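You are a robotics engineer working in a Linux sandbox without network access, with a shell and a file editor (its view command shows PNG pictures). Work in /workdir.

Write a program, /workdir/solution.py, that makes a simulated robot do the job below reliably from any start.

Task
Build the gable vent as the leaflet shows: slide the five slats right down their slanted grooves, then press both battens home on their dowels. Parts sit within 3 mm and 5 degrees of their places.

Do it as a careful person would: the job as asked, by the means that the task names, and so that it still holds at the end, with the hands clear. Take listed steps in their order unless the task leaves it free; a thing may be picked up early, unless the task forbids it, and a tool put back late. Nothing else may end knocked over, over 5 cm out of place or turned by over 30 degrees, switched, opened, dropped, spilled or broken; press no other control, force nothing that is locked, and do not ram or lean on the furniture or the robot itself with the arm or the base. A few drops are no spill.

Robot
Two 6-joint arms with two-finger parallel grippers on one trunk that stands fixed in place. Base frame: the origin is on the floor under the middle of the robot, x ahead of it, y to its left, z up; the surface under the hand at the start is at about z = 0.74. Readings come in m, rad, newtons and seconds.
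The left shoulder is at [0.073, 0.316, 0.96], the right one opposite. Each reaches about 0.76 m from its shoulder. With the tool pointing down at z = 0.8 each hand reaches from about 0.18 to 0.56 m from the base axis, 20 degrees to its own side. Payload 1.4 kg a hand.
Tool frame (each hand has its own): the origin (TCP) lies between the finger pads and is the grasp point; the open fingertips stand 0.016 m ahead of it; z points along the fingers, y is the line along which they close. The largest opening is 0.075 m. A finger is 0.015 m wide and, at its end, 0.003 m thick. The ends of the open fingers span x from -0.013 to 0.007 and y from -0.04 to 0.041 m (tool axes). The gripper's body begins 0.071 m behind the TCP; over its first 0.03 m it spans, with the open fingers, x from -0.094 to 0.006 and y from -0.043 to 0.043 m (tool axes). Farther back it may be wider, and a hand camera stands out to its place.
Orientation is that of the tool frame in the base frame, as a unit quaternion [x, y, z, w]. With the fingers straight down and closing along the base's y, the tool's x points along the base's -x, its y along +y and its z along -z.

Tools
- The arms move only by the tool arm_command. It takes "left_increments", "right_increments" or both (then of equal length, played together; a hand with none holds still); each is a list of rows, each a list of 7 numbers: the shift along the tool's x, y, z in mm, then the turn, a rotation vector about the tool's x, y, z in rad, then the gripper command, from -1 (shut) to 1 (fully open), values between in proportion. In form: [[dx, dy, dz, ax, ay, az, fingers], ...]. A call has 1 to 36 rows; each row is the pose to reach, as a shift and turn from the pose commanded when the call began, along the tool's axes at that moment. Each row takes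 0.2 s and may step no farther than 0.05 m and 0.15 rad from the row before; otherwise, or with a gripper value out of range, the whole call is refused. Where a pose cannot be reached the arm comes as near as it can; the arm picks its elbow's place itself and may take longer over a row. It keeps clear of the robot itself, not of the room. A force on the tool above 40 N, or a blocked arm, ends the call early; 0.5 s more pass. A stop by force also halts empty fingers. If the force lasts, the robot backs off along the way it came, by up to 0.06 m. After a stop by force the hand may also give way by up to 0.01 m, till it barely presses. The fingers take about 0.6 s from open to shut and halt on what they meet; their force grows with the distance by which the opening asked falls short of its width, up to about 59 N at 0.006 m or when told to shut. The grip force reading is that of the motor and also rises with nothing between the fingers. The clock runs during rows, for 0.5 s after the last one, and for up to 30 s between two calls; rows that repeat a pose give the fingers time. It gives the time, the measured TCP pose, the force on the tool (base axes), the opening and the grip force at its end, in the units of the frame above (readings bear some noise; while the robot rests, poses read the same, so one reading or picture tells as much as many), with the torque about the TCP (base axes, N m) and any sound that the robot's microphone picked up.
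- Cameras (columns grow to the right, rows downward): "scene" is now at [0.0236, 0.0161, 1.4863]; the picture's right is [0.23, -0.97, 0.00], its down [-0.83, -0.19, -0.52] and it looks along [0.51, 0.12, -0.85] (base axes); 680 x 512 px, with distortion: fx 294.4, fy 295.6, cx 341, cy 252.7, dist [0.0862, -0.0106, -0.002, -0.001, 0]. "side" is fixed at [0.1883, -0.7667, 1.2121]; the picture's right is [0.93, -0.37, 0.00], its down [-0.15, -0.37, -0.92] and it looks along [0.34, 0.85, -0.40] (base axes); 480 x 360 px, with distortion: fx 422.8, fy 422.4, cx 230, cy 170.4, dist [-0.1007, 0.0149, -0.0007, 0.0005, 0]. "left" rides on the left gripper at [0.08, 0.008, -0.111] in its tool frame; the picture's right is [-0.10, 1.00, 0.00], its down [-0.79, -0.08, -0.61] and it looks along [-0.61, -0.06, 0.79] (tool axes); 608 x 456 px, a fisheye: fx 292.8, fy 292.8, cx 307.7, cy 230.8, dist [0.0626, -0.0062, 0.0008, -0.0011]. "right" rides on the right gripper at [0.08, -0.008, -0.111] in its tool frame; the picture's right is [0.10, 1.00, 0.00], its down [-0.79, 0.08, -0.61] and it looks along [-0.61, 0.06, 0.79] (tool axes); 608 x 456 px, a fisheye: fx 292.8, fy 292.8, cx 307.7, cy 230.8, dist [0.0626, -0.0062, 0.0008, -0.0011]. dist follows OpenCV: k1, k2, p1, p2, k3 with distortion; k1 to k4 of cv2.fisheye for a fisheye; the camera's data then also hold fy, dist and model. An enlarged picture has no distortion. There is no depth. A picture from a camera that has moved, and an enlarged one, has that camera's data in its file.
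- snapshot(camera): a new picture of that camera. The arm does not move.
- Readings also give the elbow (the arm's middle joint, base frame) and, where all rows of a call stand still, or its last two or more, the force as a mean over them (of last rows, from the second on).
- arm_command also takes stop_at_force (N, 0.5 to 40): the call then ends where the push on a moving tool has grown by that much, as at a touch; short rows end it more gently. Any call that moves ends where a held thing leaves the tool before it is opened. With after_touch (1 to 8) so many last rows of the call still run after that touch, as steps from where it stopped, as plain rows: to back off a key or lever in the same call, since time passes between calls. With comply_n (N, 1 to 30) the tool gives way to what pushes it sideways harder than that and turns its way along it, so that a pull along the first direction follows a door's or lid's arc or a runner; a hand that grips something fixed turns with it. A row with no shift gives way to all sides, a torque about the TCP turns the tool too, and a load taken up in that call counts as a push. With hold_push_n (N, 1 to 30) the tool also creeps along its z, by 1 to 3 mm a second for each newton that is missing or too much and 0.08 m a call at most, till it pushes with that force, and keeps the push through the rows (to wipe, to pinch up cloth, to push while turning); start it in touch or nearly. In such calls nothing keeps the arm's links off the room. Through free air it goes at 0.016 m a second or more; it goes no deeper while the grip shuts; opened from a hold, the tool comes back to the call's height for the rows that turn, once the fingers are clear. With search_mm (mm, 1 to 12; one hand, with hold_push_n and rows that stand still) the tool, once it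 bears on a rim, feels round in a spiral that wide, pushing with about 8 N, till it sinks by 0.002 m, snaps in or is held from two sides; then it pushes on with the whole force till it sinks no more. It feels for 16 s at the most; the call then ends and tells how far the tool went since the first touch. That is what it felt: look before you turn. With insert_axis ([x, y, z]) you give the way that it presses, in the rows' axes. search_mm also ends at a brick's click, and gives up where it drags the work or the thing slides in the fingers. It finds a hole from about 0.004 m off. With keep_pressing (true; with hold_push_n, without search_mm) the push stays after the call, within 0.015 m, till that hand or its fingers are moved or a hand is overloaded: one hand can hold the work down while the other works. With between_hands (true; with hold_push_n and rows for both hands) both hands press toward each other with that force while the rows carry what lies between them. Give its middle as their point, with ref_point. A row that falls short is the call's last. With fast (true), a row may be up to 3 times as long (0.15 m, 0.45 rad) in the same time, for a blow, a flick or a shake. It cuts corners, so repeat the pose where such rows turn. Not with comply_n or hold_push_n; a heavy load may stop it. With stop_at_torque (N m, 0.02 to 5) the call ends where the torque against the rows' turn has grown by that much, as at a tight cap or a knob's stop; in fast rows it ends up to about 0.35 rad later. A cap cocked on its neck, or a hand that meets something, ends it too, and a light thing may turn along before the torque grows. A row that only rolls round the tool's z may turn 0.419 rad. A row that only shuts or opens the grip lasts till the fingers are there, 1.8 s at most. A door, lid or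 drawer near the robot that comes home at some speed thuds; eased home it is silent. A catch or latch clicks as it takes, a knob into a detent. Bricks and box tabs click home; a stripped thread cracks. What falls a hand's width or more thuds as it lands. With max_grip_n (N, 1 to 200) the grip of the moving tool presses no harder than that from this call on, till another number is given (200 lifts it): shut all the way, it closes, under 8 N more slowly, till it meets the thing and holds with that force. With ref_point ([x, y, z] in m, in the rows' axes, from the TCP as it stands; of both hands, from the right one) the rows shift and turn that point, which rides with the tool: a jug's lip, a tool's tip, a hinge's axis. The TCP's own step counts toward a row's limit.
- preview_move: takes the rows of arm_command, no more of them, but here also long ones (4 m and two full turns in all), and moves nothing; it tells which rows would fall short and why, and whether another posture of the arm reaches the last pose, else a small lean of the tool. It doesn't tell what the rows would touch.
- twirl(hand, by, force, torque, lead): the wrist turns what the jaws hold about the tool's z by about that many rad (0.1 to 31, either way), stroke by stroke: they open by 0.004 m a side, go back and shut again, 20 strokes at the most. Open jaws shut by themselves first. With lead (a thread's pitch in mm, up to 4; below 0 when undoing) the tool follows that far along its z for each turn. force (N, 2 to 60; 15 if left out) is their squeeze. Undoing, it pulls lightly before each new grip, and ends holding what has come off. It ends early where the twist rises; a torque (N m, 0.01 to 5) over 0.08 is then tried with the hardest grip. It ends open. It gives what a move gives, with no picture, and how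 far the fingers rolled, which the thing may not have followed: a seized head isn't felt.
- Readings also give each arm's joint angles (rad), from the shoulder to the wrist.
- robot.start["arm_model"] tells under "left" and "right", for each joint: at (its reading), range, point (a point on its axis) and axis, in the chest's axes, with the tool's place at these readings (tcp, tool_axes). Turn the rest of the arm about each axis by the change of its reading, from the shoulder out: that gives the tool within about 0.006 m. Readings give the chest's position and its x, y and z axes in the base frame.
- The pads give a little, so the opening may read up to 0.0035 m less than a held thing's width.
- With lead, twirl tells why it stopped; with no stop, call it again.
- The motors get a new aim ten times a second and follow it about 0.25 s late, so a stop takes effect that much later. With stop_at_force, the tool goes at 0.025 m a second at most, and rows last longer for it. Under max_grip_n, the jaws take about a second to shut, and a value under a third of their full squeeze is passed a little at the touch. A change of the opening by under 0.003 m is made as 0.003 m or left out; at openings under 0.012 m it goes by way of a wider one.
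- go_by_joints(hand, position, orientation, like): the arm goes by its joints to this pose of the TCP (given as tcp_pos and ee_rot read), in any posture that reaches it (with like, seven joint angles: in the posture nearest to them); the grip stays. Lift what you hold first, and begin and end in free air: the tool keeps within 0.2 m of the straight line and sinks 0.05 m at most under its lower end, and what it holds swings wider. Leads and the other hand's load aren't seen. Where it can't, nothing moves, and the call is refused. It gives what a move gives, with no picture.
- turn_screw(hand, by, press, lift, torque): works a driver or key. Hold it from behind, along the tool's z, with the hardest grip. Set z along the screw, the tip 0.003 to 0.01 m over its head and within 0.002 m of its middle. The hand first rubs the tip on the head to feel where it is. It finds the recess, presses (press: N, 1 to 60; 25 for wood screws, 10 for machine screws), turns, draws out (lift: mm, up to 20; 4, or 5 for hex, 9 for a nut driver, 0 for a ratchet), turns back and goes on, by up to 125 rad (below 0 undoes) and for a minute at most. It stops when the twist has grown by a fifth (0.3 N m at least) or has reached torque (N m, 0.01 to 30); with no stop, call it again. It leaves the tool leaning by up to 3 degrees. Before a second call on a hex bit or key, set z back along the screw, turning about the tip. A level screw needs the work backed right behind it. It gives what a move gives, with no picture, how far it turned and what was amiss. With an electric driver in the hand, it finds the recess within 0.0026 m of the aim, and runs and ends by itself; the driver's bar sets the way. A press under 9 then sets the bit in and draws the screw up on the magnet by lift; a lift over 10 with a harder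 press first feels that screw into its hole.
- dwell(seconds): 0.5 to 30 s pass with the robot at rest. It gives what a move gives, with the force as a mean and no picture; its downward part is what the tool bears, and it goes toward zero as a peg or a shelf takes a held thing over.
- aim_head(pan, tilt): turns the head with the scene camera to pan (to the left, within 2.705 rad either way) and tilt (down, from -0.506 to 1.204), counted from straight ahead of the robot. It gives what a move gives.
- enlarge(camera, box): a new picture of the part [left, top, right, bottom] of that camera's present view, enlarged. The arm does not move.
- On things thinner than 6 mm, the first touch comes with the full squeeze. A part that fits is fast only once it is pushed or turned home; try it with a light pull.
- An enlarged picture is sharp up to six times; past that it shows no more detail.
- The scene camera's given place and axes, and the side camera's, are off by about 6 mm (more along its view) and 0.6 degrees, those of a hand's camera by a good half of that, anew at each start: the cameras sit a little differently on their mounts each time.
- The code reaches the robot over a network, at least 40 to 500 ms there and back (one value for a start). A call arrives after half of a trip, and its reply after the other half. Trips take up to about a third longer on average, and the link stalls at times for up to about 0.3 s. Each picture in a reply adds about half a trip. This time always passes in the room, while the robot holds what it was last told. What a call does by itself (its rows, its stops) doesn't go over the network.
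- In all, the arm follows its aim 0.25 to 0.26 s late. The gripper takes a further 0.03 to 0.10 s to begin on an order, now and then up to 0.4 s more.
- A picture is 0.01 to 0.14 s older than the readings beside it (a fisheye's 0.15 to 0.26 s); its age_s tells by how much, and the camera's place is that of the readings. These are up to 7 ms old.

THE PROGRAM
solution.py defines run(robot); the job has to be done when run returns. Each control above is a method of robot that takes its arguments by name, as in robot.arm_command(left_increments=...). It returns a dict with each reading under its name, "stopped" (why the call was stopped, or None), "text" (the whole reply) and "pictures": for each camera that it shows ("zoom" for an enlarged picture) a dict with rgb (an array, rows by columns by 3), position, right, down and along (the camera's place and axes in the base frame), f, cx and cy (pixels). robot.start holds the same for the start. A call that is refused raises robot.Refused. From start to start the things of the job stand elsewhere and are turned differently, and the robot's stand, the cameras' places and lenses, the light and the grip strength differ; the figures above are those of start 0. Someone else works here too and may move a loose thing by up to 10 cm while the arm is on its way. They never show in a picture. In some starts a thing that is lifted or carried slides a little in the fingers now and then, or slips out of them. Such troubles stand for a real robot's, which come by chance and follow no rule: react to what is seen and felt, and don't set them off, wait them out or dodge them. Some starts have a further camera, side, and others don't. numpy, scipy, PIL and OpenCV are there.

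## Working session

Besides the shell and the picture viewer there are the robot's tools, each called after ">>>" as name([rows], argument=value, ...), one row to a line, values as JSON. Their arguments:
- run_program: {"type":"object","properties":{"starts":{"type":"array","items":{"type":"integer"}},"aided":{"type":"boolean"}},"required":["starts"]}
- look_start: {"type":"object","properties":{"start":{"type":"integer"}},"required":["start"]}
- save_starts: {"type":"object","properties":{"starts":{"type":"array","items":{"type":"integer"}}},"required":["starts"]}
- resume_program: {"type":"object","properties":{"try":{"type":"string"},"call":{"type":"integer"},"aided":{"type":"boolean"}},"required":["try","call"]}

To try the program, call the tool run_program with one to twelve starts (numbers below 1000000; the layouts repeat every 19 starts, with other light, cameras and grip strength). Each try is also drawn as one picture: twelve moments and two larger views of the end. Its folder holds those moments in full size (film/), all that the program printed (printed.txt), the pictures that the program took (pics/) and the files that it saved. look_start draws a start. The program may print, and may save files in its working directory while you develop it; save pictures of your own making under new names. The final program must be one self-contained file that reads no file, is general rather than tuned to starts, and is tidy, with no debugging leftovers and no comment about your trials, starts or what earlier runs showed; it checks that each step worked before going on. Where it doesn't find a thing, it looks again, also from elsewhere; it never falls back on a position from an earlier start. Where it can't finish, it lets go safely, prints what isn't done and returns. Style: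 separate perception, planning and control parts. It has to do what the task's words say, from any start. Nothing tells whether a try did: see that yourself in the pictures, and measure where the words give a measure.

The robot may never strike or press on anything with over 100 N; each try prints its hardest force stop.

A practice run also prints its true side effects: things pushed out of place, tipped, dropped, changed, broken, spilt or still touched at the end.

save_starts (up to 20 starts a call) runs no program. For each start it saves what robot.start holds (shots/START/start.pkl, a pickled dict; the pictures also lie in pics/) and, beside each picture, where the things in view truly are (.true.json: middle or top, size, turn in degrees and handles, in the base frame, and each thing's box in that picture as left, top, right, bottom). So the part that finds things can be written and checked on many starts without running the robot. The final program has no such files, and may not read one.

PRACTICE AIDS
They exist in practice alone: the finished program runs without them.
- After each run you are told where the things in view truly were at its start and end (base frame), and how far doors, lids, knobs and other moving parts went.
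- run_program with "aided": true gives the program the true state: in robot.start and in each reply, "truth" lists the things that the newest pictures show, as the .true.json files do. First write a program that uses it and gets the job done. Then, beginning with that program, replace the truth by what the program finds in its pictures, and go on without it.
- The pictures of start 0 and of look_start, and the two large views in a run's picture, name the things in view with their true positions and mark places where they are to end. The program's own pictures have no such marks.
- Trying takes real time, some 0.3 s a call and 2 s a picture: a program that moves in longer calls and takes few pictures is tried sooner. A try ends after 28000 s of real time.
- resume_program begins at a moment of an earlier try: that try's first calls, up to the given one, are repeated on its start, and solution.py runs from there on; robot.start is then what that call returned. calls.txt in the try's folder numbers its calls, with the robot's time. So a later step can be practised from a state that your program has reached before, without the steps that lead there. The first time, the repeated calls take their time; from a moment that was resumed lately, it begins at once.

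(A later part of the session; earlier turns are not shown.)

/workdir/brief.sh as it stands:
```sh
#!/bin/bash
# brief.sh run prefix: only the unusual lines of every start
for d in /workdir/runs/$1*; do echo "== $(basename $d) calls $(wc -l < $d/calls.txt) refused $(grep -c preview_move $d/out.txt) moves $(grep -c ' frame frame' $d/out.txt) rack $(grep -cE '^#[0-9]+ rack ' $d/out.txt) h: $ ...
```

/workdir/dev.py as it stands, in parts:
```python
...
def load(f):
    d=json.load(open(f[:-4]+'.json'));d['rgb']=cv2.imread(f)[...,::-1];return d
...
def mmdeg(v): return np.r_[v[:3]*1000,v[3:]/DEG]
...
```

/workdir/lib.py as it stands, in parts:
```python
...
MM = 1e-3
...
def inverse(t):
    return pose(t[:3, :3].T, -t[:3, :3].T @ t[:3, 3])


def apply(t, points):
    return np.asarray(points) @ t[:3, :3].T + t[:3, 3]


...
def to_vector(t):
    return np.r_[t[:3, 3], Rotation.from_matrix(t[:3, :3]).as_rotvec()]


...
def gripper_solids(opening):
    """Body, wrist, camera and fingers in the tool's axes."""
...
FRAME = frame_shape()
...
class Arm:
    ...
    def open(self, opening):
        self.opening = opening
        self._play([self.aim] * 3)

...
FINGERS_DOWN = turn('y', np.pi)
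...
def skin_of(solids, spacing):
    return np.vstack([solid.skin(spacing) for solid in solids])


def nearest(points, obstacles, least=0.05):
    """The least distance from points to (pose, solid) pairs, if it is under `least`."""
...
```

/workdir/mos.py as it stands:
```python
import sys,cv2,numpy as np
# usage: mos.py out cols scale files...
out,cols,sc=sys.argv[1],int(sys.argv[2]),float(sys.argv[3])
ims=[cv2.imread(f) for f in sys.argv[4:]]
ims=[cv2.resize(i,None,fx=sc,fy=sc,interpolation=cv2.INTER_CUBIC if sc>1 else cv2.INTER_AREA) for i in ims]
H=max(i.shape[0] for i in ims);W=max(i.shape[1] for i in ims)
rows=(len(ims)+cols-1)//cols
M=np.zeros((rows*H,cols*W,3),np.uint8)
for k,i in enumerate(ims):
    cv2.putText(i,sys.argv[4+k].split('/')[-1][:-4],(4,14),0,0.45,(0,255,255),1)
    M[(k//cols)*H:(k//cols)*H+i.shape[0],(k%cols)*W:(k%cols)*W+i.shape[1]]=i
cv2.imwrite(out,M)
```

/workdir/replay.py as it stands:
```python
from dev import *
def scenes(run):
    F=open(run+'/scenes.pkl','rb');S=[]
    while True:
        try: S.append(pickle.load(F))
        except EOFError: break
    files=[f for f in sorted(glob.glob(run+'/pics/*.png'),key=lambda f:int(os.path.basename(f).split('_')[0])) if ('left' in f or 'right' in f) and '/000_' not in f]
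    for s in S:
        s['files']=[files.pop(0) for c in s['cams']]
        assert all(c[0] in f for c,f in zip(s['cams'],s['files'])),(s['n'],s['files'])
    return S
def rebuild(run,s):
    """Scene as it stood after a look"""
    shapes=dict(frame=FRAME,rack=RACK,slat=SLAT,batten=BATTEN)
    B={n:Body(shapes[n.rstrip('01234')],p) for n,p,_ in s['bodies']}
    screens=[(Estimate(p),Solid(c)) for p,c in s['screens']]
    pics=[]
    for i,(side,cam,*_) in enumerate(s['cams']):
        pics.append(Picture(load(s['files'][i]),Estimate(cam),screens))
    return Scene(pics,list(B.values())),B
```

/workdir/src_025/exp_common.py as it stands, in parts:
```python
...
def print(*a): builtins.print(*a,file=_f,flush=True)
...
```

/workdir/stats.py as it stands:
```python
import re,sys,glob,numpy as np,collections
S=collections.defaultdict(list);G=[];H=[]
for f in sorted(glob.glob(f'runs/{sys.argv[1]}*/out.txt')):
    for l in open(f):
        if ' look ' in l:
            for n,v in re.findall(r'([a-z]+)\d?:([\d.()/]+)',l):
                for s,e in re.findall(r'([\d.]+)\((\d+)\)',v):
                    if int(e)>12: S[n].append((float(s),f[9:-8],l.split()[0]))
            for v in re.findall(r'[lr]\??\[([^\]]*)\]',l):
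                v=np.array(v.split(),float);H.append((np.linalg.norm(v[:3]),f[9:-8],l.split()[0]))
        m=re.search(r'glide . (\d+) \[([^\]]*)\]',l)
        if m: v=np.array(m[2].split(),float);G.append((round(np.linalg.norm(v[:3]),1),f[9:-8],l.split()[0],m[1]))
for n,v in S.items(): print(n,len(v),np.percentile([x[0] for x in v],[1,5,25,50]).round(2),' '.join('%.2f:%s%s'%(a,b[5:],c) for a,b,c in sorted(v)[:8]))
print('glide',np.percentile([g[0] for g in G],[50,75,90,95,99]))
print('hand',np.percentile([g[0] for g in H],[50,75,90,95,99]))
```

>>> run_program(starts=[11,13,15,9,2,4,10,18,49,51,53,46], aided=true)

```text
start 11: the program ran to its end; ended at 588 s after 313 calls; force stops 0; side effects: none; picture: runs/027_start11/film.png
truly, at the start (base frame, m): vent frame middle [0.504, -0.128, 0.779], turned -81.0 degrees; cedar slat middle [0.415, 0.213, 0.787], turned -72.0 degrees; cedar slat middle [0.467, 0.23, 0.787], turned -72.0 degrees; cedar slat middle [0.519, 0.248, 0.787], turned -72.0 degrees; cedar slat middle [0.571, 0.265, 0.787], turned -72.0 degrees; cedar slat middle [0.624, 0.283, 0.787], turned -72.0 degrees; cedar batten middle [0.502, -0.34, 0.748], turned -79.0 degrees; cedar batten middle [0.523, -0.516, 0.748], turned 113.0 degrees; slat rack middle [0.519, 0.248, 0.757], turned -72.0 degrees
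truly, at the end (base frame, m): vent frame middle [0.505, -0.128, 0.779], turned -80.0 degrees; cedar slat middle [0.422, -0.142, 0.774], turned -80.0 degrees; cedar slat middle [0.468, -0.135, 0.774], turned -80.0 degrees; cedar slat middle [0.513, -0.126, 0.774], turned -80.0 degrees; cedar slat middle [0.558, -0.119, 0.774], turned -80.0 degrees; cedar slat middle [0.604, -0.112, 0.774], turned -80.0 degrees; cedar batten middle [0.525, -0.247, 0.812], turned -80.0 degrees; cedar batten middle [0.485, -0.01, 0.812], turned 100.0 degrees; slat rack middle [0.522, 0.247, 0.757], turned -72.0 degrees

start 13: the program ran to its end; ended at 680 s after 372 calls; force stops 0; side effects: none; picture: runs/027_start13/film.png
truly, at the start (base frame, m): vent frame middle [0.463, 0.014, 0.779], turned -84.0 degrees; cedar slat middle [0.414, 0.326, 0.787], turned -97.0 degrees; cedar slat middle [0.469, 0.32, 0.787], turned -97.0 degrees; cedar slat middle [0.523, 0.313, 0.787], turned -97.0 degrees; cedar slat middle [0.578, 0.307, 0.787], turned -97.0 degrees; cedar slat middle [0.632, 0.3, 0.787], turned -97.0 degrees; cedar batten middle [0.481, -0.168, 0.748], turned -91.0 degrees; cedar batten middle [0.57, -0.257, 0.748], turned -94.0 degrees; slat rack middle [0.523, 0.313, 0.757], turned -97.0 degrees
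truly, at the end (base frame, m): vent frame middle [0.457, 0.009, 0.779], turned -79.0 degrees; cedar slat middle [0.375, -0.007, 0.774], turned -79.0 degrees; cedar slat middle [0.42, 0.001, 0.774], turned -79.0 degrees; cedar slat middle [0.465, 0.01, 0.774], turned -79.0 degrees; cedar slat middle [0.51, 0.02, 0.774], turned -79.0 degrees; cedar slat middle [0.555, 0.029, 0.774], turned -79.0 degrees; cedar batten middle [0.433, 0.127, 0.812], turned -79.0 degrees; cedar batten middle [0.481, -0.108, 0.812], turned -79.0 degrees; slat rack middle [0.525, 0.311, 0.757], turned -97.0 degrees

start 15: the program ran to its end; ended at 720 s after 338 calls; force stops 0; side effects: none; picture: runs/027_start15/film.png
truly, at the start (base frame, m): vent frame middle [0.557, -0.111, 0.779], turned 77.0 degrees; cedar slat middle [0.397, 0.252, 0.787], turned -104.0 degrees; cedar slat middle [0.45, 0.238, 0.787], turned -104.0 degrees; cedar slat middle [0.503, 0.224, 0.787], turned -104.0 degrees; cedar slat middle [0.557, 0.211, 0.787], turned -104.0 degrees; cedar slat middle [0.61, 0.197, 0.787], turned -104.0 degrees; cedar batten middle [0.553, -0.333, 0.748], turned -89.0 degrees; cedar batten middle [0.578, -0.54, 0.748], turned -41.0 degrees; slat rack middle [0.503, 0.224, 0.757], turned -104.0 degrees
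truly, at the end (base frame, m): vent frame middle [0.444, -0.124, 0.779], turned 179.0 degrees; cedar slat middle [0.446, -0.04, 0.774], turned -1.0 degrees; cedar slat middle [0.445, -0.086, 0.774], turned -1.0 degrees; cedar slat middle [0.444, -0.132, 0.774], turned -1.0 degrees; cedar slat middle [0.443, -0.178, 0.774], turned -1.0 degrees; cedar slat middle [0.443, -0.224, 0.774], turned 179.0 degrees; cedar batten middle [0.324, -0.122, 0.812], turned -1.0 degrees; cedar batten middle [0.564, -0.125, 0.812], turned -1.0 degrees; slat rack middle [0.502, 0.225, 0.757], turned -105.0 degrees

start 9: the program ran to its end; ended at 686 s after 342 calls; force stops 0; side effects: none; picture: runs/027_start9/film.png
truly, at the start (base frame, m): vent frame middle [0.554, -0.067, 0.779], turned -68.0 degrees; cedar slat middle [0.413, 0.25, 0.787], turned -89.0 degrees; cedar slat middle [0.468, 0.25, 0.787], turned -89.0 degrees; cedar slat middle [0.523, 0.251, 0.787], turned -89.0 degrees; cedar slat middle [0.578, 0.252, 0.787], turned -89.0 degrees; cedar slat middle [0.633, 0.252, 0.787], turned -89.0 degrees; cedar batten middle [0.56, -0.3, 0.748], turned -82.0 degrees; cedar batten middle [0.52, -0.463, 0.748], turned -84.0 degrees; slat rack middle [0.523, 0.251, 0.757], turned -89.0 degrees
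truly, at the end (base frame, m): vent frame middle [0.505, -0.063, 0.779], turned -80.0 degrees; cedar slat middle [0.423, -0.077, 0.774], turned -80.0 degrees; cedar slat middle [0.468, -0.07, 0.774], turned -80.0 degrees; cedar slat middle [0.514, -0.063, 0.774], turned -80.0 degrees; cedar slat middle [0.559, -0.054, 0.774], turned -80.0 degrees; cedar slat middle [0.604, -0.047, 0.774], turned -80.0 degrees; cedar batten middle [0.486, 0.055, 0.812], turned -80.0 degrees; cedar batten middle [0.525, -0.182, 0.812], turned -80.0 degrees; slat rack middle [0.523, 0.248, 0.757], turned -91.0 degrees

start 2: the program ran to its end; ended at 606 s after 304 calls; force stops 0; side effects: none; picture: runs/027_start2/film.png
truly, at the start (base frame, m): vent frame middle [0.506, -0.095, 0.779], turned -89.0 degrees; cedar slat middle [0.418, 0.329, 0.787], turned -118.0 degrees; cedar slat middle [0.467, 0.304, 0.787], turned -118.0 degrees; cedar slat middle [0.515, 0.278, 0.787], turned -118.0 degrees; cedar slat middle [0.564, 0.253, 0.787], turned -118.0 degrees; cedar slat middle [0.613, 0.228, 0.787], turned -118.0 degrees; cedar batten middle [0.504, -0.265, 0.748], turned -92.0 degrees; cedar batten middle [0.538, -0.353, 0.748], turned 82.0 degrees; slat rack middle [0.515, 0.278, 0.757], turned -118.0 degrees
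truly, at the end (base frame, m): vent frame middle [0.495, -0.077, 0.779], turned -90.0 degrees; cedar slat middle [0.411, -0.077, 0.774], turned 90.0 degrees; cedar slat middle [0.457, -0.076, 0.774], turned 90.0 degrees; cedar slat middle [0.503, -0.076, 0.774], turned 90.0 degrees; cedar slat middle [0.549, -0.078, 0.774], turned 90.0 degrees; cedar slat middle [0.595, -0.078, 0.774], turned 90.0 degrees; cedar batten middle [0.495, 0.043, 0.812], turned -90.0 degrees; cedar batten middle [0.495, -0.197, 0.812], turned 90.0 degrees; slat rack middle [0.518, 0.279, 0.757], turned -117.0 degrees

start 4: the program ran to its end; ended at 587 s after 329 calls; force stops 0; side effects: none; picture: runs/027_start4/film.png
truly, at the start (base frame, m): vent frame middle [0.538, -0.012, 0.779], turned -88.0 degrees; cedar slat middle [0.378, 0.267, 0.787], turned -87.0 degrees; cedar slat middle [0.433, 0.27, 0.787], turned -87.0 degrees; cedar slat middle [0.488, 0.273, 0.787], turned -87.0 degrees; cedar slat middle [0.543, 0.275, 0.787], turned -87.0 degrees; cedar slat middle [0.598, 0.278, 0.787], turned -87.0 degrees; cedar batten middle [0.507, -0.222, 0.748], turned -86.0 degrees; cedar batten middle [0.522, -0.387, 0.748], turned 88.0 degrees; slat rack middle [0.488, 0.273, 0.757], turned -87.0 degrees
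truly, at the end (base frame, m): vent frame middle [0.491, -0.034, 0.779], turned -80.0 degrees; cedar slat middle [0.409, -0.049, 0.774], turned -80.0 degrees; cedar slat middle [0.454, -0.04, 0.774], turned -80.0 degrees; cedar slat middle [0.5, -0.032, 0.774], turned -80.0 degrees; cedar slat middle [0.545, -0.024, 0.774], turned -80.0 degrees; cedar slat middle [0.59, -0.016, 0.774], turned 100.0 degrees; cedar batten middle [0.512, -0.152, 0.812], turned -80.0 degrees; cedar batten middle [0.471, 0.085, 0.812], turned -80.0 degrees; slat rack middle [0.487, 0.273, 0.757], turned -88.0 degrees

start 10: the program ran to its end; ended at 487 s after 281 calls; force stops 0; side effects: none; picture: runs/027_start10/film.png
truly, at the start (base frame, m): vent frame middle [0.514, 0.029, 0.779], turned 78.0 degrees; cedar slat middle [0.368, 0.317, 0.787], turned -59.0 degrees; cedar slat middle [0.415, 0.346, 0.787], turned -59.0 degrees; cedar slat middle [0.462, 0.374, 0.787], turned -59.0 degrees; cedar slat middle [0.51, 0.402, 0.787], turned -59.0 degrees; cedar slat middle [0.557, 0.43, 0.787], turned -59.0 degrees; cedar batten middle [0.457, -0.205, 0.748], turned -74.0 degrees; cedar batten middle [0.584, -0.376, 0.748], turned -91.0 degrees; slat rack middle [0.462, 0.374, 0.757], turned -59.0 degrees
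truly, at the end (base frame, m): vent frame middle [0.385, 0.031, 0.779], turned -179.0 degrees; cedar slat middle [0.384, 0.115, 0.774], turned 1.0 degrees; cedar slat middle [0.383, 0.069, 0.774], turned 1.0 degrees; cedar slat middle [0.384, 0.023, 0.774], turned 1.0 degrees; cedar slat middle [0.386, -0.023, 0.774], turned 1.0 degrees; cedar slat middle [0.386, -0.069, 0.774], turned -179.0 degrees; cedar batten middle [0.265, 0.029, 0.812], turned 1.0 degrees; cedar batten middle [0.505, 0.033, 0.812], turned 1.0 degrees; slat rack middle [0.463, 0.374, 0.757], turned -59.0 degrees

start 18: the program ran to its end; ended at 654 s after 349 calls; force stops 0; side effects: none; picture: runs/027_start18/film.png
truly, at the start (base frame, m): vent frame middle [0.475, 0.058, 0.779], turned -84.0 degrees; cedar slat middle [0.358, 0.35, 0.787], turned -72.0 degrees; cedar slat middle [0.411, 0.367, 0.787], turned -72.0 degrees; cedar slat middle [0.463, 0.384, 0.787], turned -72.0 degrees; cedar slat middle [0.515, 0.401, 0.787], turned -72.0 degrees; cedar slat middle [0.568, 0.418, 0.787], turned -72.0 degrees; cedar batten middle [0.511, -0.192, 0.748], turned -92.0 degrees; cedar batten middle [0.565, -0.331, 0.748], turned 88.0 degrees; slat rack middle [0.463, 0.384, 0.757], turned -72.0 degrees
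truly, at the end (base frame, m): vent frame middle [0.515, 0.027, 0.779], turned -68.0 degrees; cedar slat middle [0.437, -0.003, 0.774], turned -68.0 degrees; cedar slat middle [0.481, 0.013, 0.774], turned -68.0 degrees; cedar slat middle [0.523, 0.03, 0.774], turned -68.0 degrees; cedar slat middle [0.565, 0.048, 0.774], turned -68.0 degrees; cedar slat middle [0.608, 0.065, 0.774], turned 112.0 degrees; cedar batten middle [0.561, -0.084, 0.812], turned -68.0 degrees; cedar batten middle [0.471, 0.139, 0.812], turned 112.0 degrees; slat rack middle [0.464, 0.385, 0.757], turned -72.0 degrees

start 49: the program ran to its end; ended at 593 s after 284 calls; force stops 0; side effects: none; picture: runs/027_start49/film.png
truly, at the start (base frame, m): vent frame middle [0.504, -0.128, 0.779], turned -81.0 degrees; cedar slat middle [0.415, 0.213, 0.787], turned -72.0 degrees; cedar slat middle [0.467, 0.23, 0.787], turned -72.0 degrees; cedar slat middle [0.519, 0.248, 0.787], turned -72.0 degrees; cedar slat middle [0.571, 0.265, 0.787], turned -72.0 degrees; cedar slat middle [0.624, 0.283, 0.787], turned -72.0 degrees; cedar batten middle [0.502, -0.34, 0.748], turned -79.0 degrees; cedar batten middle [0.523, -0.516, 0.748], turned 113.0 degrees; slat rack middle [0.519, 0.248, 0.757], turned -72.0 degrees
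truly, at the end (base frame, m): vent frame middle [0.505, -0.128, 0.779], turned -81.0 degrees; cedar slat middle [0.422, -0.142, 0.774], turned -81.0 degrees; cedar slat middle [0.468, -0.134, 0.774], turned -81.0 degrees; cedar slat middle [0.513, -0.127, 0.774], turned -81.0 degrees; cedar slat middle [0.558, -0.119, 0.774], turned -81.0 degrees; cedar slat middle [0.604, -0.112, 0.774], turned -81.0 degrees; cedar batten middle [0.524, -0.247, 0.812], turned -81.0 degrees; cedar batten middle [0.485, -0.01, 0.812], turned 99.0 degrees; slat rack middle [0.517, 0.247, 0.757], turned -71.0 degrees

start 51: the program ran to its end; ended at 584 s after 328 calls; force stops 0; side effects: none; picture: runs/027_start51/film.png
truly, at the start (base frame, m): vent frame middle [0.463, 0.014, 0.779], turned -84.0 degrees; cedar slat middle [0.414, 0.326, 0.787], turned -97.0 degrees; cedar slat middle [0.469, 0.32, 0.787], turned -97.0 degrees; cedar slat middle [0.523, 0.313, 0.787], turned -97.0 degrees; cedar slat middle [0.578, 0.307, 0.787], turned -97.0 degrees; cedar slat middle [0.632, 0.3, 0.787], turned -97.0 degrees; cedar batten middle [0.481, -0.168, 0.748], turned -91.0 degrees; cedar batten middle [0.57, -0.257, 0.748], turned -94.0 degrees; slat rack middle [0.523, 0.313, 0.757], turned -97.0 degrees
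truly, at the end (base frame, m): vent frame middle [0.437, -0.055, 0.779], turned -90.0 degrees; cedar slat middle [0.354, -0.055, 0.774], turned -90.0 degrees; cedar slat middle [0.4, -0.055, 0.774], turned -90.0 degrees; cedar slat middle [0.446, -0.055, 0.774], turned -90.0 degrees; cedar slat middle [0.492, -0.053, 0.774], turned -90.0 degrees; cedar slat middle [0.538, -0.053, 0.774], turned -90.0 degrees; cedar batten middle [0.438, -0.175, 0.812], turned -90.0 degrees; cedar batten middle [0.437, 0.065, 0.812], turned -90.0 degrees; slat rack middle [0.524, 0.313, 0.757], turned -97.0 degrees

start 53: the program ran to its end; ended at 849 s after 409 calls; force stops 0; side effects: none; picture: runs/027_start53/film.png
truly, at the start (base frame, m): vent frame middle [0.557, -0.111, 0.779], turned 77.0 degrees; cedar slat middle [0.397, 0.252, 0.787], turned -104.0 degrees; cedar slat middle [0.45, 0.238, 0.787], turned -104.0 degrees; cedar slat middle [0.503, 0.224, 0.787], turned -104.0 degrees; cedar slat middle [0.557, 0.211, 0.787], turned -104.0 degrees; cedar slat middle [0.61, 0.197, 0.787], turned -104.0 degrees; cedar batten middle [0.553, -0.333, 0.748], turned -89.0 degrees; cedar batten middle [0.578, -0.54, 0.748], turned -41.0 degrees; slat rack middle [0.503, 0.224, 0.757], turned -104.0 degrees
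truly, at the end (base frame, m): vent frame middle [0.444, -0.166, 0.779], turned 180.0 degrees; cedar slat middle [0.444, -0.083, 0.774], turned 0.0 degrees; cedar slat middle [0.444, -0.129, 0.774], turned 0.0 degrees; cedar slat middle [0.444, -0.175, 0.774], turned 0.0 degrees; cedar slat middle [0.444, -0.221, 0.774], turned 0.0 degrees; cedar slat middle [0.444, -0.267, 0.774], turned 180.0 degrees; cedar batten middle [0.324, -0.166, 0.812], turned 0.0 degrees; cedar batten middle [0.564, -0.167, 0.812], turned 180.0 degrees; slat rack middle [0.501, 0.224, 0.757], turned -105.0 degrees

start 46: the program ran to its end; ended at 618 s after 355 calls; force stops 0; side effects: none; picture: runs/027_start46/film.png
truly, at the start (base frame, m): vent frame middle [0.576, -0.021, 0.779], turned 6.0 degrees; cedar slat middle [0.407, 0.311, 0.787], turned -72.0 degrees; cedar slat middle [0.459, 0.328, 0.787], turned -72.0 degrees; cedar slat middle [0.512, 0.345, 0.787], turned -72.0 degrees; cedar slat middle [0.564, 0.362, 0.787], turned -72.0 degrees; cedar slat middle [0.616, 0.38, 0.787], turned -72.0 degrees; cedar batten middle [0.5, -0.251, 0.748], turned -88.0 degrees; cedar batten middle [0.523, -0.323, 0.748], turned 95.0 degrees; slat rack middle [0.512, 0.345, 0.757], turned -72.0 degrees
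truly, at the end (base frame, m): vent frame middle [0.52, -0.025, 0.779], turned -69.0 degrees; cedar slat middle [0.442, -0.054, 0.774], turned -69.0 degrees; cedar slat middle [0.485, -0.038, 0.774], turned -69.0 degrees; cedar slat middle [0.528, -0.021, 0.774], turned -69.0 degrees; cedar slat middle [0.571, -0.004, 0.774], turned -69.0 degrees; cedar slat middle [0.614, 0.013, 0.774], turned -69.0 degrees; cedar batten middle [0.477, 0.087, 0.812], turned -69.0 degrees; cedar batten middle [0.564, -0.136, 0.812], turned 111.0 degrees; slat rack middle [0.511, 0.345, 0.757], turned -72.0 degrees
```

```bash
cd /workdir; ./brief.sh 027 150 10; python3 stats.py 027 | tail -12
```

```text
== 027_start10 calls 281 refused 0 moves 1 rack 0 h: 0.1 0.3 0. 0.2 0.2 2.8 0.2  press: -20. -20. -28.  entries 7
== 027_start11 calls 313 refused 0 moves 0 rack 2 h: 0.3 0.7 0.3 0.7 1. 0.5 0.8  press: -20. -20.  entries 7
== 027_start13 calls 372 refused 0 moves 5 rack 2 h: 0.5 0. 0.1 0. 0.2 0.4 0.3  press: -20. -28. -20. -28.  entries 7
== 027_start15 calls 338 refused 0 moves 2 rack 2 h: -0. 0.1 0. 0. 0.1 0.9 0.1  press: -20. -20.  entries 7
== 027_start18 calls 349 refused 0 moves 1 rack 0 h: -1.6 2.4 -0.7 -0.1 3.5 0.1 0.2 3.9 0.2  press: -5.7 -8.5 -20. -20. -28. -35. -20.  entries 7
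#312   ! arm_command stopped in row 20 (right hand): the arm was blocked; the commanded pose is now the measured one
== 027_start2 calls 304 refused 0 moves 1 rack 2 h: -0.2 0.2 0. 0.4 0.4 0.4 0.2  press: -20. -28. -20. -28.  entries 7
== 027_start4 calls 329 refused 0 moves 1 rack 2 h: 0. 0.5 0.4 -0. 0.5 0.6 0.3  press: -20. -20. -28. -35.  entries 7
#263   ! arm_command stopped in row 11 (right hand): the held thing left the tool; the commanded pose is now the measured one
#263 SETBACK the right hand has lost its load
#277 SETBACK a thing is not where it was
#315   ! arm_command stopped in row 21 (right hand): the arm was blocked; the commanded pose is now the measured one
== 027_start46 calls 355 refused 0 moves 1 rack 2 h: -0.1 0.5 0.5 0.2 0.3 0.3 0.3  press: -20. -20.  entries 8
#25 SETBACK a thing is not where it was
#229 SETBACK the slat did not find its grooves
== 027_start49 calls 284 refused 0 moves 0 rack 2 h: 0.4 0.9 0.2 0.5 0.9 0.3 1.2  press: -20. -20.  entries 7
== 027_start51 calls 328 refused 0 moves 2 rack 2 h: -0. 0.2 -0.1 -0.1 0.1 -0. 0.7  press: -20. -20.  entries 7
== 027_start53 calls 409 refused 0 moves 3 rack 2 h: -0.1 0.1 0.1 0.2 0.1 3.1 -0.1  press: -20. -28. -20. -28. -35.  entries 7
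#245 SETBACK a thing is not where it was
#303   ! arm_command stopped in row 4 (right hand): the held thing left the tool; the commanded pose is now the measured one
#303 SETBACK the right hand has lost its load
#323   ! arm_command stopped in row 8 (right hand): the held thing left the tool; the commanded pose is now the measured one
#323 SETBACK the right hand has lost its load
#341   ! arm_command stopped in row 14 (right hand): the held thing left the tool; the commanded pose is now the measured one
#341 SETBACK the right hand has lost its load
#395   ! arm_command stopped in row 20 (right hand): the arm was blocked; the commanded pose is now the measured one
== 027_start9 calls 342 refused 0 moves 1 rack 2 h: -0.1 1.1 0.2 1.2 0.1 0.2 0.2  press: -20. -20.  entries 8
#226 SETBACK the slat did not find its grooves
frame 1063 [0.78 0.83 0.89 0.92] 0.17:46#25 0.71:53#281 0.72:53#274 0.73:53#278 0.74:49#259 0.75:53#290 0.77:11#290 0.78:10#274
batten 918 [0.61 0.67 0.8  0.87] 0.45:53#245 0.56:15#205 0.56:15#250 0.59:11#176 0.59:53#194 0.60:11#219 0.60:11#222 0.60:51#145
rack 328 [0.68 0.75 0.85 0.89] 0.58:9#71 0.66:10#163 0.68:9#75 0.68:9#82 0.69:9#176 0.70:9#171 0.70:9#179 0.70:9#79
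slat 372 [0.74 0.77 0.87 0.93] 0.68:46#221 0.72:18#98 0.72:2#131 0.73:4#151 0.74:46#169 0.74:46#211 0.74:46#228 0.75:13#145
glide [ 1.9    2.8    4.7   11.12  20.184]
hand [0.92736185 1.70587221 2.64423032 3.96028129 7.49875109]
```

```bash
cd /workdir && grep -v preview runs/027_start53/out.txt | awk '{c=substr($1,2)+0; if(c>=290&&c<=350)print}' | grep -v survey | cut -c1-170; sed -n '300,304p' runs/027_start53/calls.txt | cut -c1-200; echo; grep -v preview runs/027_start4/out.txt | awk '{c=substr($1,2)+0; if(c>=250&&c<=280)print}' | grep -v survey| cut -c1-170
```

```text
#290 look l[ 0.1  0.   0.   0.  -0.   0. ] r[-0.7  0.4  1.1 -0.  -0.1  0.1] batten0:0.76(28)/0.88(16) frame:0.75(190)/0.89(98)
#290 heights [ 3.1  0.7] 0.802 45.2
#290    truth cedar batten [0.325, -0.123, 0.812] 0 0
#290    truth cedar batten [0.578, -0.54, 0.748] -41 0
#290 take batten [   0.     0.    13.   167.4    2.8   35.6]
#295 look r[ 0.2 -0.4 -0.3 -0.   0.  -0. ] batten1:0.91(25)
#296     glide r 5 [ 1.1  0.4  0.3 -0.1 -0.1 -0. ] [ 6.3 -4.7 -2.2] room 0.26
#297 look r[-0.3  0.5  0.4  0.  -0.   0.1] batten1:0.89(21)
#298     glide r 1 [ 1.1  0.3 -1.9  0.1  0.2 -0. ] [ 4.3 -4.7  0.2] room 0.24
#299     glide r 1 [ 0.4  0.2 -1.4  0.1  0.2 -0. ] [ 0.9 -1.5  2.1] room 0.24
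#301     glide r 8 [-3.3  0.7  7.1 -0.2 -0.2 -0.1] [ 2.3 -2.  -1. ] room 0.33
#303   ! arm_command stopped in row 4 (right hand): the held thing left the tool; the commanded pose is now the measured one
#303 SETBACK the right hand has lost its load
#306     glide r 1 [ 0.1  0.4  1.1 -0.1 -0.1  0.1] [ 2.4 -0.6 -0.1] room 0.32
#312 find batten1@(574,-507,748|52.8) 0.945 [0.95 0.62 0.68 0.61 0.63]
#312 take batten [   0.     0.    13.   167.4    2.8   35.6]
#315 look r[ 0.2 -0.2 -0.4 -0.   0.  -0. ] batten1:0.91(25)
#316     glide r 5 [ 0.  -1.8  1.5  0.5 -0.  -0. ] [-1.   0.8  1.4] room 0.38
#317 look r[ 0.1  0.2 -0.2  0.1 -0.   0. ] batten1:0.89(21)
#318     glide r 1 [-0.5  0.1 -2.3  0.2 -0.1  0.3] [-0.4 -1.6  3.6] room 0.38
#319     glide r 1 [ 0.5  1.7 -2.1 -0.5  0.1 -0.1] [ 1.5 -2.6  2.6] room 0.38
#320     glide r 1 [ 0.5  1.4 -1.9 -0.5  0.1 -0.1] [-1.1 -1.9  2.7] room 0.38
#321     glide r 1 [ 0.4  1.3 -1.5  0.   0.1  0. ] [-2.3  1.7  2.3] room 0.38
#323   ! arm_command stopped in row 8 (right hand): the held thing left the tool; the commanded pose is now the measured one
#323 SETBACK the right hand has lost its load
#325     glide r 4 [ 0.3  5.6  1.2 -0.5 -0.1  0. ] [ 0.2 -0.7 -0.9] room 0.29
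#331 find batten1@(577,-506,748|51.7) 0.947 [0.95 0.62 0.63 0.6 0.63]
#331 take batten [   0.     0.    13.   167.4    2.8   35.6]
#335 look r[ 0.2 -0.2 -0.4 -0.1  0.  -0. ] batten1:0.92(25)
#336     glide r 5 [-2.2 -0.9  0.3 -0.1 -0.1  0.1] [ 5.  -3.4 -0.9] room 0.36
#337 look r[-0.1 -0.2  0.1  0.1 -0.  -0. ] batten1:0.89(21)
#338     glide r 1 [ 1.2  0.6 -1.4  0.1  0.  -0.1] [-2.8  1.2  0.6] room 0.35
#339     glide r 1 [ 0.8  0.8 -1.3 -0.1  0.1  0.2] [-0.3 -1.4  3. ] room 0.34
#341   ! arm_command stopped in row 14 (right hand): the held thing left the tool; the commanded pose is now the measured one
#341 SETBACK the right hand has lost its load
#343     glide r 1 [ 4.3  6.2 -4.2 -0.9  0.1 -0.3] [10.1 -6.2  0. ] room 0.27
#350 find batten1@(516,-458,748|50.4) 0.949 [0.95 0.67 0.72 0.61 0.69]
#350 frame move 3.4 1.68 [right (0,143,-16|-0.0) (444,-170,804|180.0)]
300 629.2 s arm_command
301 632.8 s arm_command
302 633.2 s preview_move
303 635.2 s arm_command
304 635.6 s preview_move

#252     glide r 3 [-1.5  0.  -1.   0.  -0.1  0.2] [ 0.4 -0.5 -0.9] room 0.59
#254 look l[ 0.1  0.   0.   0.   0.1 -0. ] r[ 0.4  0.3  1.2 -0.1  0.1  0. ] batten1:0.90(41)/0.88(19) batten0:0.86(35)/0.87(31) frame:0.93(157)/0.90(141)
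#254 heights [ 0.6 -0.1] 0.895 60.7
#254    truth cedar batten [0.512, -0.152, 0.812] -80 0
#254    truth cedar batten [0.522, -0.387, 0.748] 88 0
#254 take batten [-30.   0.  13.   0. 156.   0.]
#258 look r[-1.1  0.5 -0.6 -0.2 -0.1  0.2] batten0:0.92(24) frame:0.89(47)
#259     glide r 5 [ 1.   1.1  0.1 -0.1  0.2 -0.2] [-1.3 -0.5  0.3] room 1.17
#260 look r[-0.3  0.7  0.3  0.2  0.1 -0.1] batten0:0.92(17) frame:0.89(33)
#261     glide r 1 [-0.2 -0.3  0.4 -0.1  0.1  0.2] [-2.1 -0.3  1.3] room 1.18
#263   ! arm_command stopped in row 11 (right hand): the held thing left the tool; the commanded pose is now the measured one
#263 SETBACK the right hand has lost its load
#266     glide r 1 [ 0.1  0.8  4.6  0.   0.2 -0. ] [ 1.7  0.1  0.4] room 1.04
#272 find batten0@(512,-347,748|0.2) 0.954 [0.95 0.63 0.58 0.54 0.53]
#272 take batten [-30.   0.  13.   0. 156.   0.]
#275 look r[-0.8 -0.2 -0.6 -0.1 -0.   0.1] batten0:0.89(24) frame:0.90(67)
#276     glide r 5 [ 1.9  0.6 -0.   0.   0.1  0.2] [-0.8  0.   0.8] room 1.08
#277 look r[-0.4  0.2  0.2  0.   0.2  0.1] frame:0.92(35)
#277 SETBACK a thing is not where it was
#279     glide r 7 [ 0.1 -1.3  2.   0.3 -0.2  0.3] [-0.5  0.2 -0.9] room 1.06
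```

```bash
cd /workdir && cat > t26.py <<'E'
import glob,re,sys,numpy as np,collections
from scipy.spatial.transform import Rotation as R
C=collections.defaultdict(lambda:[0,0,[]])
for d in sorted(glob.glob('runs/0[12]*')+glob.glob('runs/0[3-9]*')):
    try: L=[l for l in open(d+'/out.txt') if 'preview' not in l]
    except: continue
    for i,l in enumerate(L):
        m=re.match(r'#(\d+) take (batten|slat) \[(.*)\]',l)
        if not m: continue
        v=np.array(m[3].split(),float);M=R.from_rotvec(v[3:],degrees=True).as_matrix();z=M[:,2]
        lean=round(abs(np.degrees(np.arctan2(z[0],-z[2]))));slant=round(abs(np.degrees(np.arcsin(z[1]))))
        heel=np.sign(round(M[2,0],2))
        res='ok'
        for k in L[i+1:]:
            if 'left the tool' in k or 'lost its load' in k: res='slip';break
            if 'INJECTED DROP' in k or 'not where it was' in k or 'in the way' in k: res=None;break
            if 'entered' in k or ' take ' in k: break
        if res:
            c=C[m[2],lean*heel,slant>1];c[0]+=1
            if res=='slip': c[1]+=1;c[2].append(d[5:]+'#'+m[1])
for k in sorted(C): print(k,C[k])
E
python3 t26.py
```

```text
('batten', np.float64(-24.0), False) [43, 2, ['025_start47#404', '027_start4#254']]
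('batten', np.float64(-12.0), False) [16, 0, []]
('batten', np.float64(0.0), False) [3, 0, []]
('batten', np.float64(0.0), True) [1, 0, []]
('batten', np.float64(24.0), False) [1, 0, []]
('batten', np.float64(24.0), True) [4, 3, ['027_start53#290', '027_start53#312', '027_start53#331']]
('slat', np.float64(-20.0), False) [11, 0, []]
('slat', np.float64(-10.0), False) [42, 0, []]
('slat', np.float64(0.0), False) [87, 0, []]
('slat', np.float64(0.0), True) [2, 0, []]
('slat', np.float64(10.0), True) [2, 0, []]
```

```bash
cd /workdir && cat > t27.py <<'E'
from replay import *
import sys
for run in sorted(sum([glob.glob('runs/'+a+'*') for a in sys.argv[1:]],[])):
    F=open(run+'/scenes.pkl','rb');S=[]
    while True:
        try: S.append(pickle.load(F))
        except EOFError: break
    out={}
    for s in S:
        for n,p,b in s['bodies']:
            if b=='hand' and n!='frame':
                side='left' if n[0]=='s' else 'right'
                for c in s['cams']:
                    if c[0]==side:
                        t=inverse(p)@c[2];z=t[:3,2]
                        out.setdefault(n,[]).append((t[0,3]*1e3,t[2,3]*1e3,np.degrees(np.arctan2(z[0],-z[2])),c[4]*1e3))
    print(run[5:],' | '.join('z%.0f'%v[0][1] for n,v in out.items() if n[0]=='s'),'||',' | '.join('x%.0f z%.1f>%.1f l%.0f>%.0f g%.1f'%(v[0][0],v[0][1],v[-1][1],v[0][2],v[-1][2],v[0][3]) for n,v in out.items() if n[0]=='b'))
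E
python3 t27.py 027 024
```

```text
024_start22 z31 | z32 | z30 | z31 | z34 || x-30 z14.3>14.2 l25>25 g30.8 | x-1 z14.0>13.7 l24>24 g30.8
024_start29 z29 | z34 | z30 | z30 | z30 || x-31 z14.9>11.5 l-1>0 g31.2 | x-29 z12.0>12.2 l24>25 g31.2
024_start31 z30 | z30 | z31 | z34 | z31 || x1 z11.4>11.1 l13>13 g31.2 | x1 z16.4>16.7 l23>23 g31.0
024_start35 z38 | z41 | z32 | z33 | z37 || x-59 z13.5>13.0 l25>24 g31.0 | x2 z12.3>11.8 l24>25 g31.0
024_start36 z32 | z30 | z31 | z30 | z31 || x-1 z14.3>14.2 l0>0 g31.0 | x-1 z12.7>12.7 l24>24 g31.0
024_start37 z30 | z30 | z29 | z30 | z31 || x-57 z12.9>12.5 l25>25 g31.1 | x1 z13.0>13.0 l24>25 g31.1
024_start38 z31 | z30 | z35 | z31 | z29 || x-29 z12.5>12.1 l24>25 g31.0 | x-0 z13.3>13.2 l24>24 g31.0
024_start39 z30 | z30 | z30 | z32 | z31 || x-2 z13.1>12.7 l25>25 g31.0 | x0 z12.1>11.9 l12>12 g31.0
024_start40 z32 | z29 | z31 | z32 | z35 || x0 z12.1>12.2 l12>13 g30.8 | x2 z4.0>8.1 l24>24 g31.2
024_start42 z31 | z31 | z31 | z31 | z31 || x-31 z15.5>15.3 l24>24 g30.8 | x0 z12.8>12.7 l12>13 g31.2
027_start10 z29 | z29 | z30 | z30 | z32 || x-0 z15.2>15.0 l1>2 g31.1 | x-59 z14.1>14.0 l24>24 g31.1
027_start11 z32 | z28 | z30 | z30 | z30 || x-1 z12.2>12.4 l12>13 g31.0 | x-3 z12.6>12.4 l24>24 g31.1
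027_start13 z29 | z30 | z28 | z31 | z32 || x-2 z13.6>13.6 l24>25 g30.9 | x-60 z13.4>13.1 l24>23 g30.9
027_start15 z38 | z33 | z30 | z32 | z33 || x-2 z12.8>12.6 l12>12 g31.0 | x-1 z12.8>13.0 l25>25 g31.6
027_start18 z33 | z30 | z33 | z41 | z34 || x-1 z13.3>13.3 l24>24 g31.0 | x-60 z12.3>12.0 l28>28 g31.0
027_start2 z32 | z32 | z34 | z31 | z31 || x-31 z14.3>13.3 l24>24 g31.0 | x-2 z12.4>12.7 l12>12 g31.1
027_start4 z33 | z41 | z33 | z37 | z31 || x-0 z14.5>14.9 l12>12 g30.9 | x-30 z13.0>12.9 l27>27 g30.9
027_start46 z30 | z31 | z29 | z30 | z20 || x-31 z13.8>13.5 l27>27 g30.9 | x-1 z13.4>13.3 l24>25 g30.9
027_start49 z31 | z32 | z29 | z29 | z31 || x-1 z12.8>12.7 l12>13 g30.9 | x-3 z12.7>12.4 l24>24 g30.9
027_start51 z38 | z43 | z31 | z30 | z30 || x-1 z14.2>14.8 l12>13 g31.0 | x1 z13.7>13.8 l24>24 g31.0
027_start53 z33 | z31 | z35 | z30 | z42 || x-0 z15.7>16.1 l0>2 g31.0 | x-2 z9.6>9.4 l25>25 g31.3
027_start9 z31 | z30 | z30 | z31 | z35 || x-30 z12.8>12.6 l25>25 g31.0 | x-1 z11.7>11.9 l12>13 g31.0
```

```bash
cd /workdir && for a in "027_start46 205 246" "027_start9 212 242"; do set -- $a; grep -v preview runs/$1/out.txt | awk -v a=$2 -v b=$3 '{c=substr($1,2)+0; if(c>=a&&c<=b)print}' | grep -v -E "survey|truth" | cut -c1-130 | grep -v "glide l 1 "; echo; done
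```

```text
#205     glide l 4 [ 0.2 -1.2  3.3  0.4 -0.2 -0. ] [ 0.  -0.5 -1.2] room 0.59
#206 look l[ 0.   0.   0.3 -0.   0.  -0. ] rack:0.81(16)
#206 rack 0.0807 -0.0016 rack@(508,341,787|-72.0)
#206 take slat [   0.    0.   31.    0.  170.    0.]
#209 look l[-0.3 -0.4  0.5  0.  -0.   0.1] rack:0.79(17) frame:0.92(16)
#210     glide l 5 [-0.5 -0.7 -0.7 -0.  -0.3  0.2] [ 0.5  0.4  0.1] room 0.81
#211 look l[ 0.1  0.3  0.7 -0.  -0.  -0. ] slat0:0.74(14) rack:0.74(14)
#214     glide l 8 [-0.2  1.   2.6 -0.2 -0.1  0. ] [-0.2  0.5 -0.7] room 0.49
#221 look l[ 1.1 -0.2  1.7 -0.1 -0.  -0. ] r[ 0.1  1.5  1.4 -0.6 -0.6  0. ] slat0:0.81(11)/0.68(24) batten0:0.80(12)/0.97(38) batt
#222     glide l 2 [-1.3  0.7  0.4  0.1 -0.4 -0.2] [ 1.5 -6.7 -1.2] room 0.59
#225 look l[-0.5 -0.9 -0.5 -0.1  0.1 -0.1] r[-0.1  0.   0.1 -0.   0.1  0. ] slat0:0.79(10)/0.82(23) batten0:0.91(1)/0.97(38) batte
#225 align [-1.2 -1.4 -1.6 -1.2 -0.7  0.9]
#226     glide l 6 [ -6.5   5.8 -13.4  -0.9  -0.4   2. ] [-2.7 -5.   3.3] room 0.75
#228 look l[-1.4 -0.5 -1.5  0.1 -0.2  0.5] r[-0.1  0.1 -0.  -0.  -0.  -0. ] slat0:0.76(10)/0.74(22) batten0:0.00(1)/0.97(38) batte
#228 entered [  3.4   0.8  58.3   4.4  10.1  76.7]
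#229     glide l 4 [ 1.7  0.5  1.2  0.   0.8  0.4] [ 0.4 -1.6 -1.3] room 0.77
#229 SETBACK the slat did not find its grooves
#246 look l[ 0.9 -0.3  1.2  0.1 -0.   0.1] r[ 1.6 -0.4  0.2  0.2  0.4 -0.3] slat0:0.72(8)/0.99(33) batten0:0.70(19)/0.98(3) batten

#216 look l[ 0.8  0.2  1.8 -0.1 -0.  -0.1] r[ 1.7  0.2  0.2 -0.6 -0.8 -0.2] slat0:0.98(9)/0.93(21) batten0:0.80(26)/0.96(37) batte
#217     glide l 2 [-2.5  1.1 -0.6 -0.2 -0.3 -0.5] [-0.3  1.2 -0.1] room 0.25
#222 look l[ 0.2 -1.3 -1.3  0.1 -0.3  0.1] r[-0.1 -0.   0.1  0.  -0.   0. ] slat0:0.97(9)/0.75(21) batten0:0.80(23)/0.96(37) batte
#222 align [-0.4 -1.5 -1.3 -0.3 -0.6  1.2]
#223     glide l 6 [-6.2  8.6 -8.6 -1.2 -1.5 -1.7] [ 0.  -3.7  1.3] room 0.61
#225 look l[-0.5 -0.2 -0.9 -0.1 -0.1  0. ] r[-0.   0.1  0.2  0.   0.1  0. ] slat0:0.99(9)/0.92(21) batten0:0.76(22)/0.96(37) batte
#225 entered [  7.5  12.6  65.1   7.7   6.4  59.8]
#226     glide l 4 [ 2.4 -1.7  1.1  0.1 -0.1  0.1] [ 0.3 -0.2 -1.4] room 0.51
#226 SETBACK the slat did not find its grooves
#240 look l[ 1.2 -0.1  0.9 -0.1  0.1 -0.1] r[ 0.1 -0.2  0.1 -0.  -0.   0. ] slat0:0.99(9)/0.97(20) batten0:0.82(26)/0.96(37) batte
#241     glide l 2 [-1.2 -1.3  2.3 -0.4  0.1 -0.2] [-0.7  2.7 -0.9] room 0.27
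```

```bash
cd /workdir && python3 mos.py v/a.png 1 0.8 runs/027_start9/look225.jpg runs/027_start46/look228.jpg; cat > t28.py <<'E'
from replay import *
import sys
for run,n in [('runs/027_start9',222),('runs/027_start9',225),('runs/027_start46',225),('runs/027_start46',228)]:
    S={s['n']:s for s in scenes(run)};s=S[n]
    B={a:(p,b) for a,p,b in s['bodies']};F=B['frame'][0]
    sl=[p for a,(p,b) in B.items() if b=='hand'][0];hand=s['cams'][0][2]
    pts=apply(inverse(F)@hand,skin_of(tuple(gripper_solids(0.009)),4*MM))
    print(run,n,'hold',mmdeg(to_vector(inverse(sl)@hand@inverse(FINGERS_DOWN))),'gap %.1f'%(1e3*nearest(pts,[(np.eye(4),x) for x in FRAME.solids])),'lowest',pts[np.argmin(pts[:,2])]*1e3)
E
python3 t28.py; grep -h -B12 "did not find its grooves" runs/02[3-7]*/out.txt | grep -E "align|entered|SETBACK" | cut -c1-80
```

```text
runs/027_start9 222 hold [ 2.06 -0.63 36.45  0.16  1.41  0.22] gap 48.5 lowest [   8.12 -177.48   48.49]
runs/027_start9 225 hold [ 2.13 -0.52 35.99 -0.04  1.2   0.26] gap 28.5 lowest [   1.2  -140.82   28.52]
runs/027_start46 225 hold [ -4.55  -1.56  20.62   1.4  -11.06   0.69] gap 36.9 lowest [ -10.06 -166.66   36.9 ]
runs/027_start46 228 hold [ -5.41  -1.49  22.14   0.69 -16.18   1.05] gap 18.7 lowest [  -4.4  -136.62   18.72]
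#291 align [ 2.4 -2.1  3.2  2.5 -1.7  1.3]
#294 align [-0.5  1.2 -0.7 -0.5  0.9  0.6]
#297 entered [  4.3   3.   64.    4.5  10.5  71.7]
#298 SETBACK the slat did not find its grooves
#317 align [ 0.3 -2.   1.1  0.3 -1.6 -1.1]
#321 align [-1.   1.5  0.4 -1.   0.5  1.7]
#324 entered [  6.9   4.3  58.2   7.2   9.9  69.8]
#325 SETBACK the slat did not find its grooves
#394 align [-0.6 -0.3  2.3 -0.6  0.1  1.7]
#397 entered [  4.9   9.5  74.5   4.9  11.4  71.7]
#398 SETBACK the slat did not find its grooves
#360 align [ 2.1 -1.3  3.6  2.2  3.3  2.6]
#364 align [-0.6  1.2 -0.2 -0.6  0.1 -0.4]
#367 entered [  9.4   2.8  64.8   9.7   9.9  75.5]
#368 SETBACK the slat did not find its grooves
#225 align [-1.2 -1.4 -1.6 -1.2 -0.7  0.9]
#228 entered [  3.4   0.8  58.3   4.4  10.1  76.7]
#229 SETBACK the slat did not find its grooves
#222 align [-0.4 -1.5 -1.3 -0.3 -0.6  1.2]
#225 entered [  7.5  12.6  65.1   7.7   6.4  59.8]
#226 SETBACK the slat did not find its grooves
```

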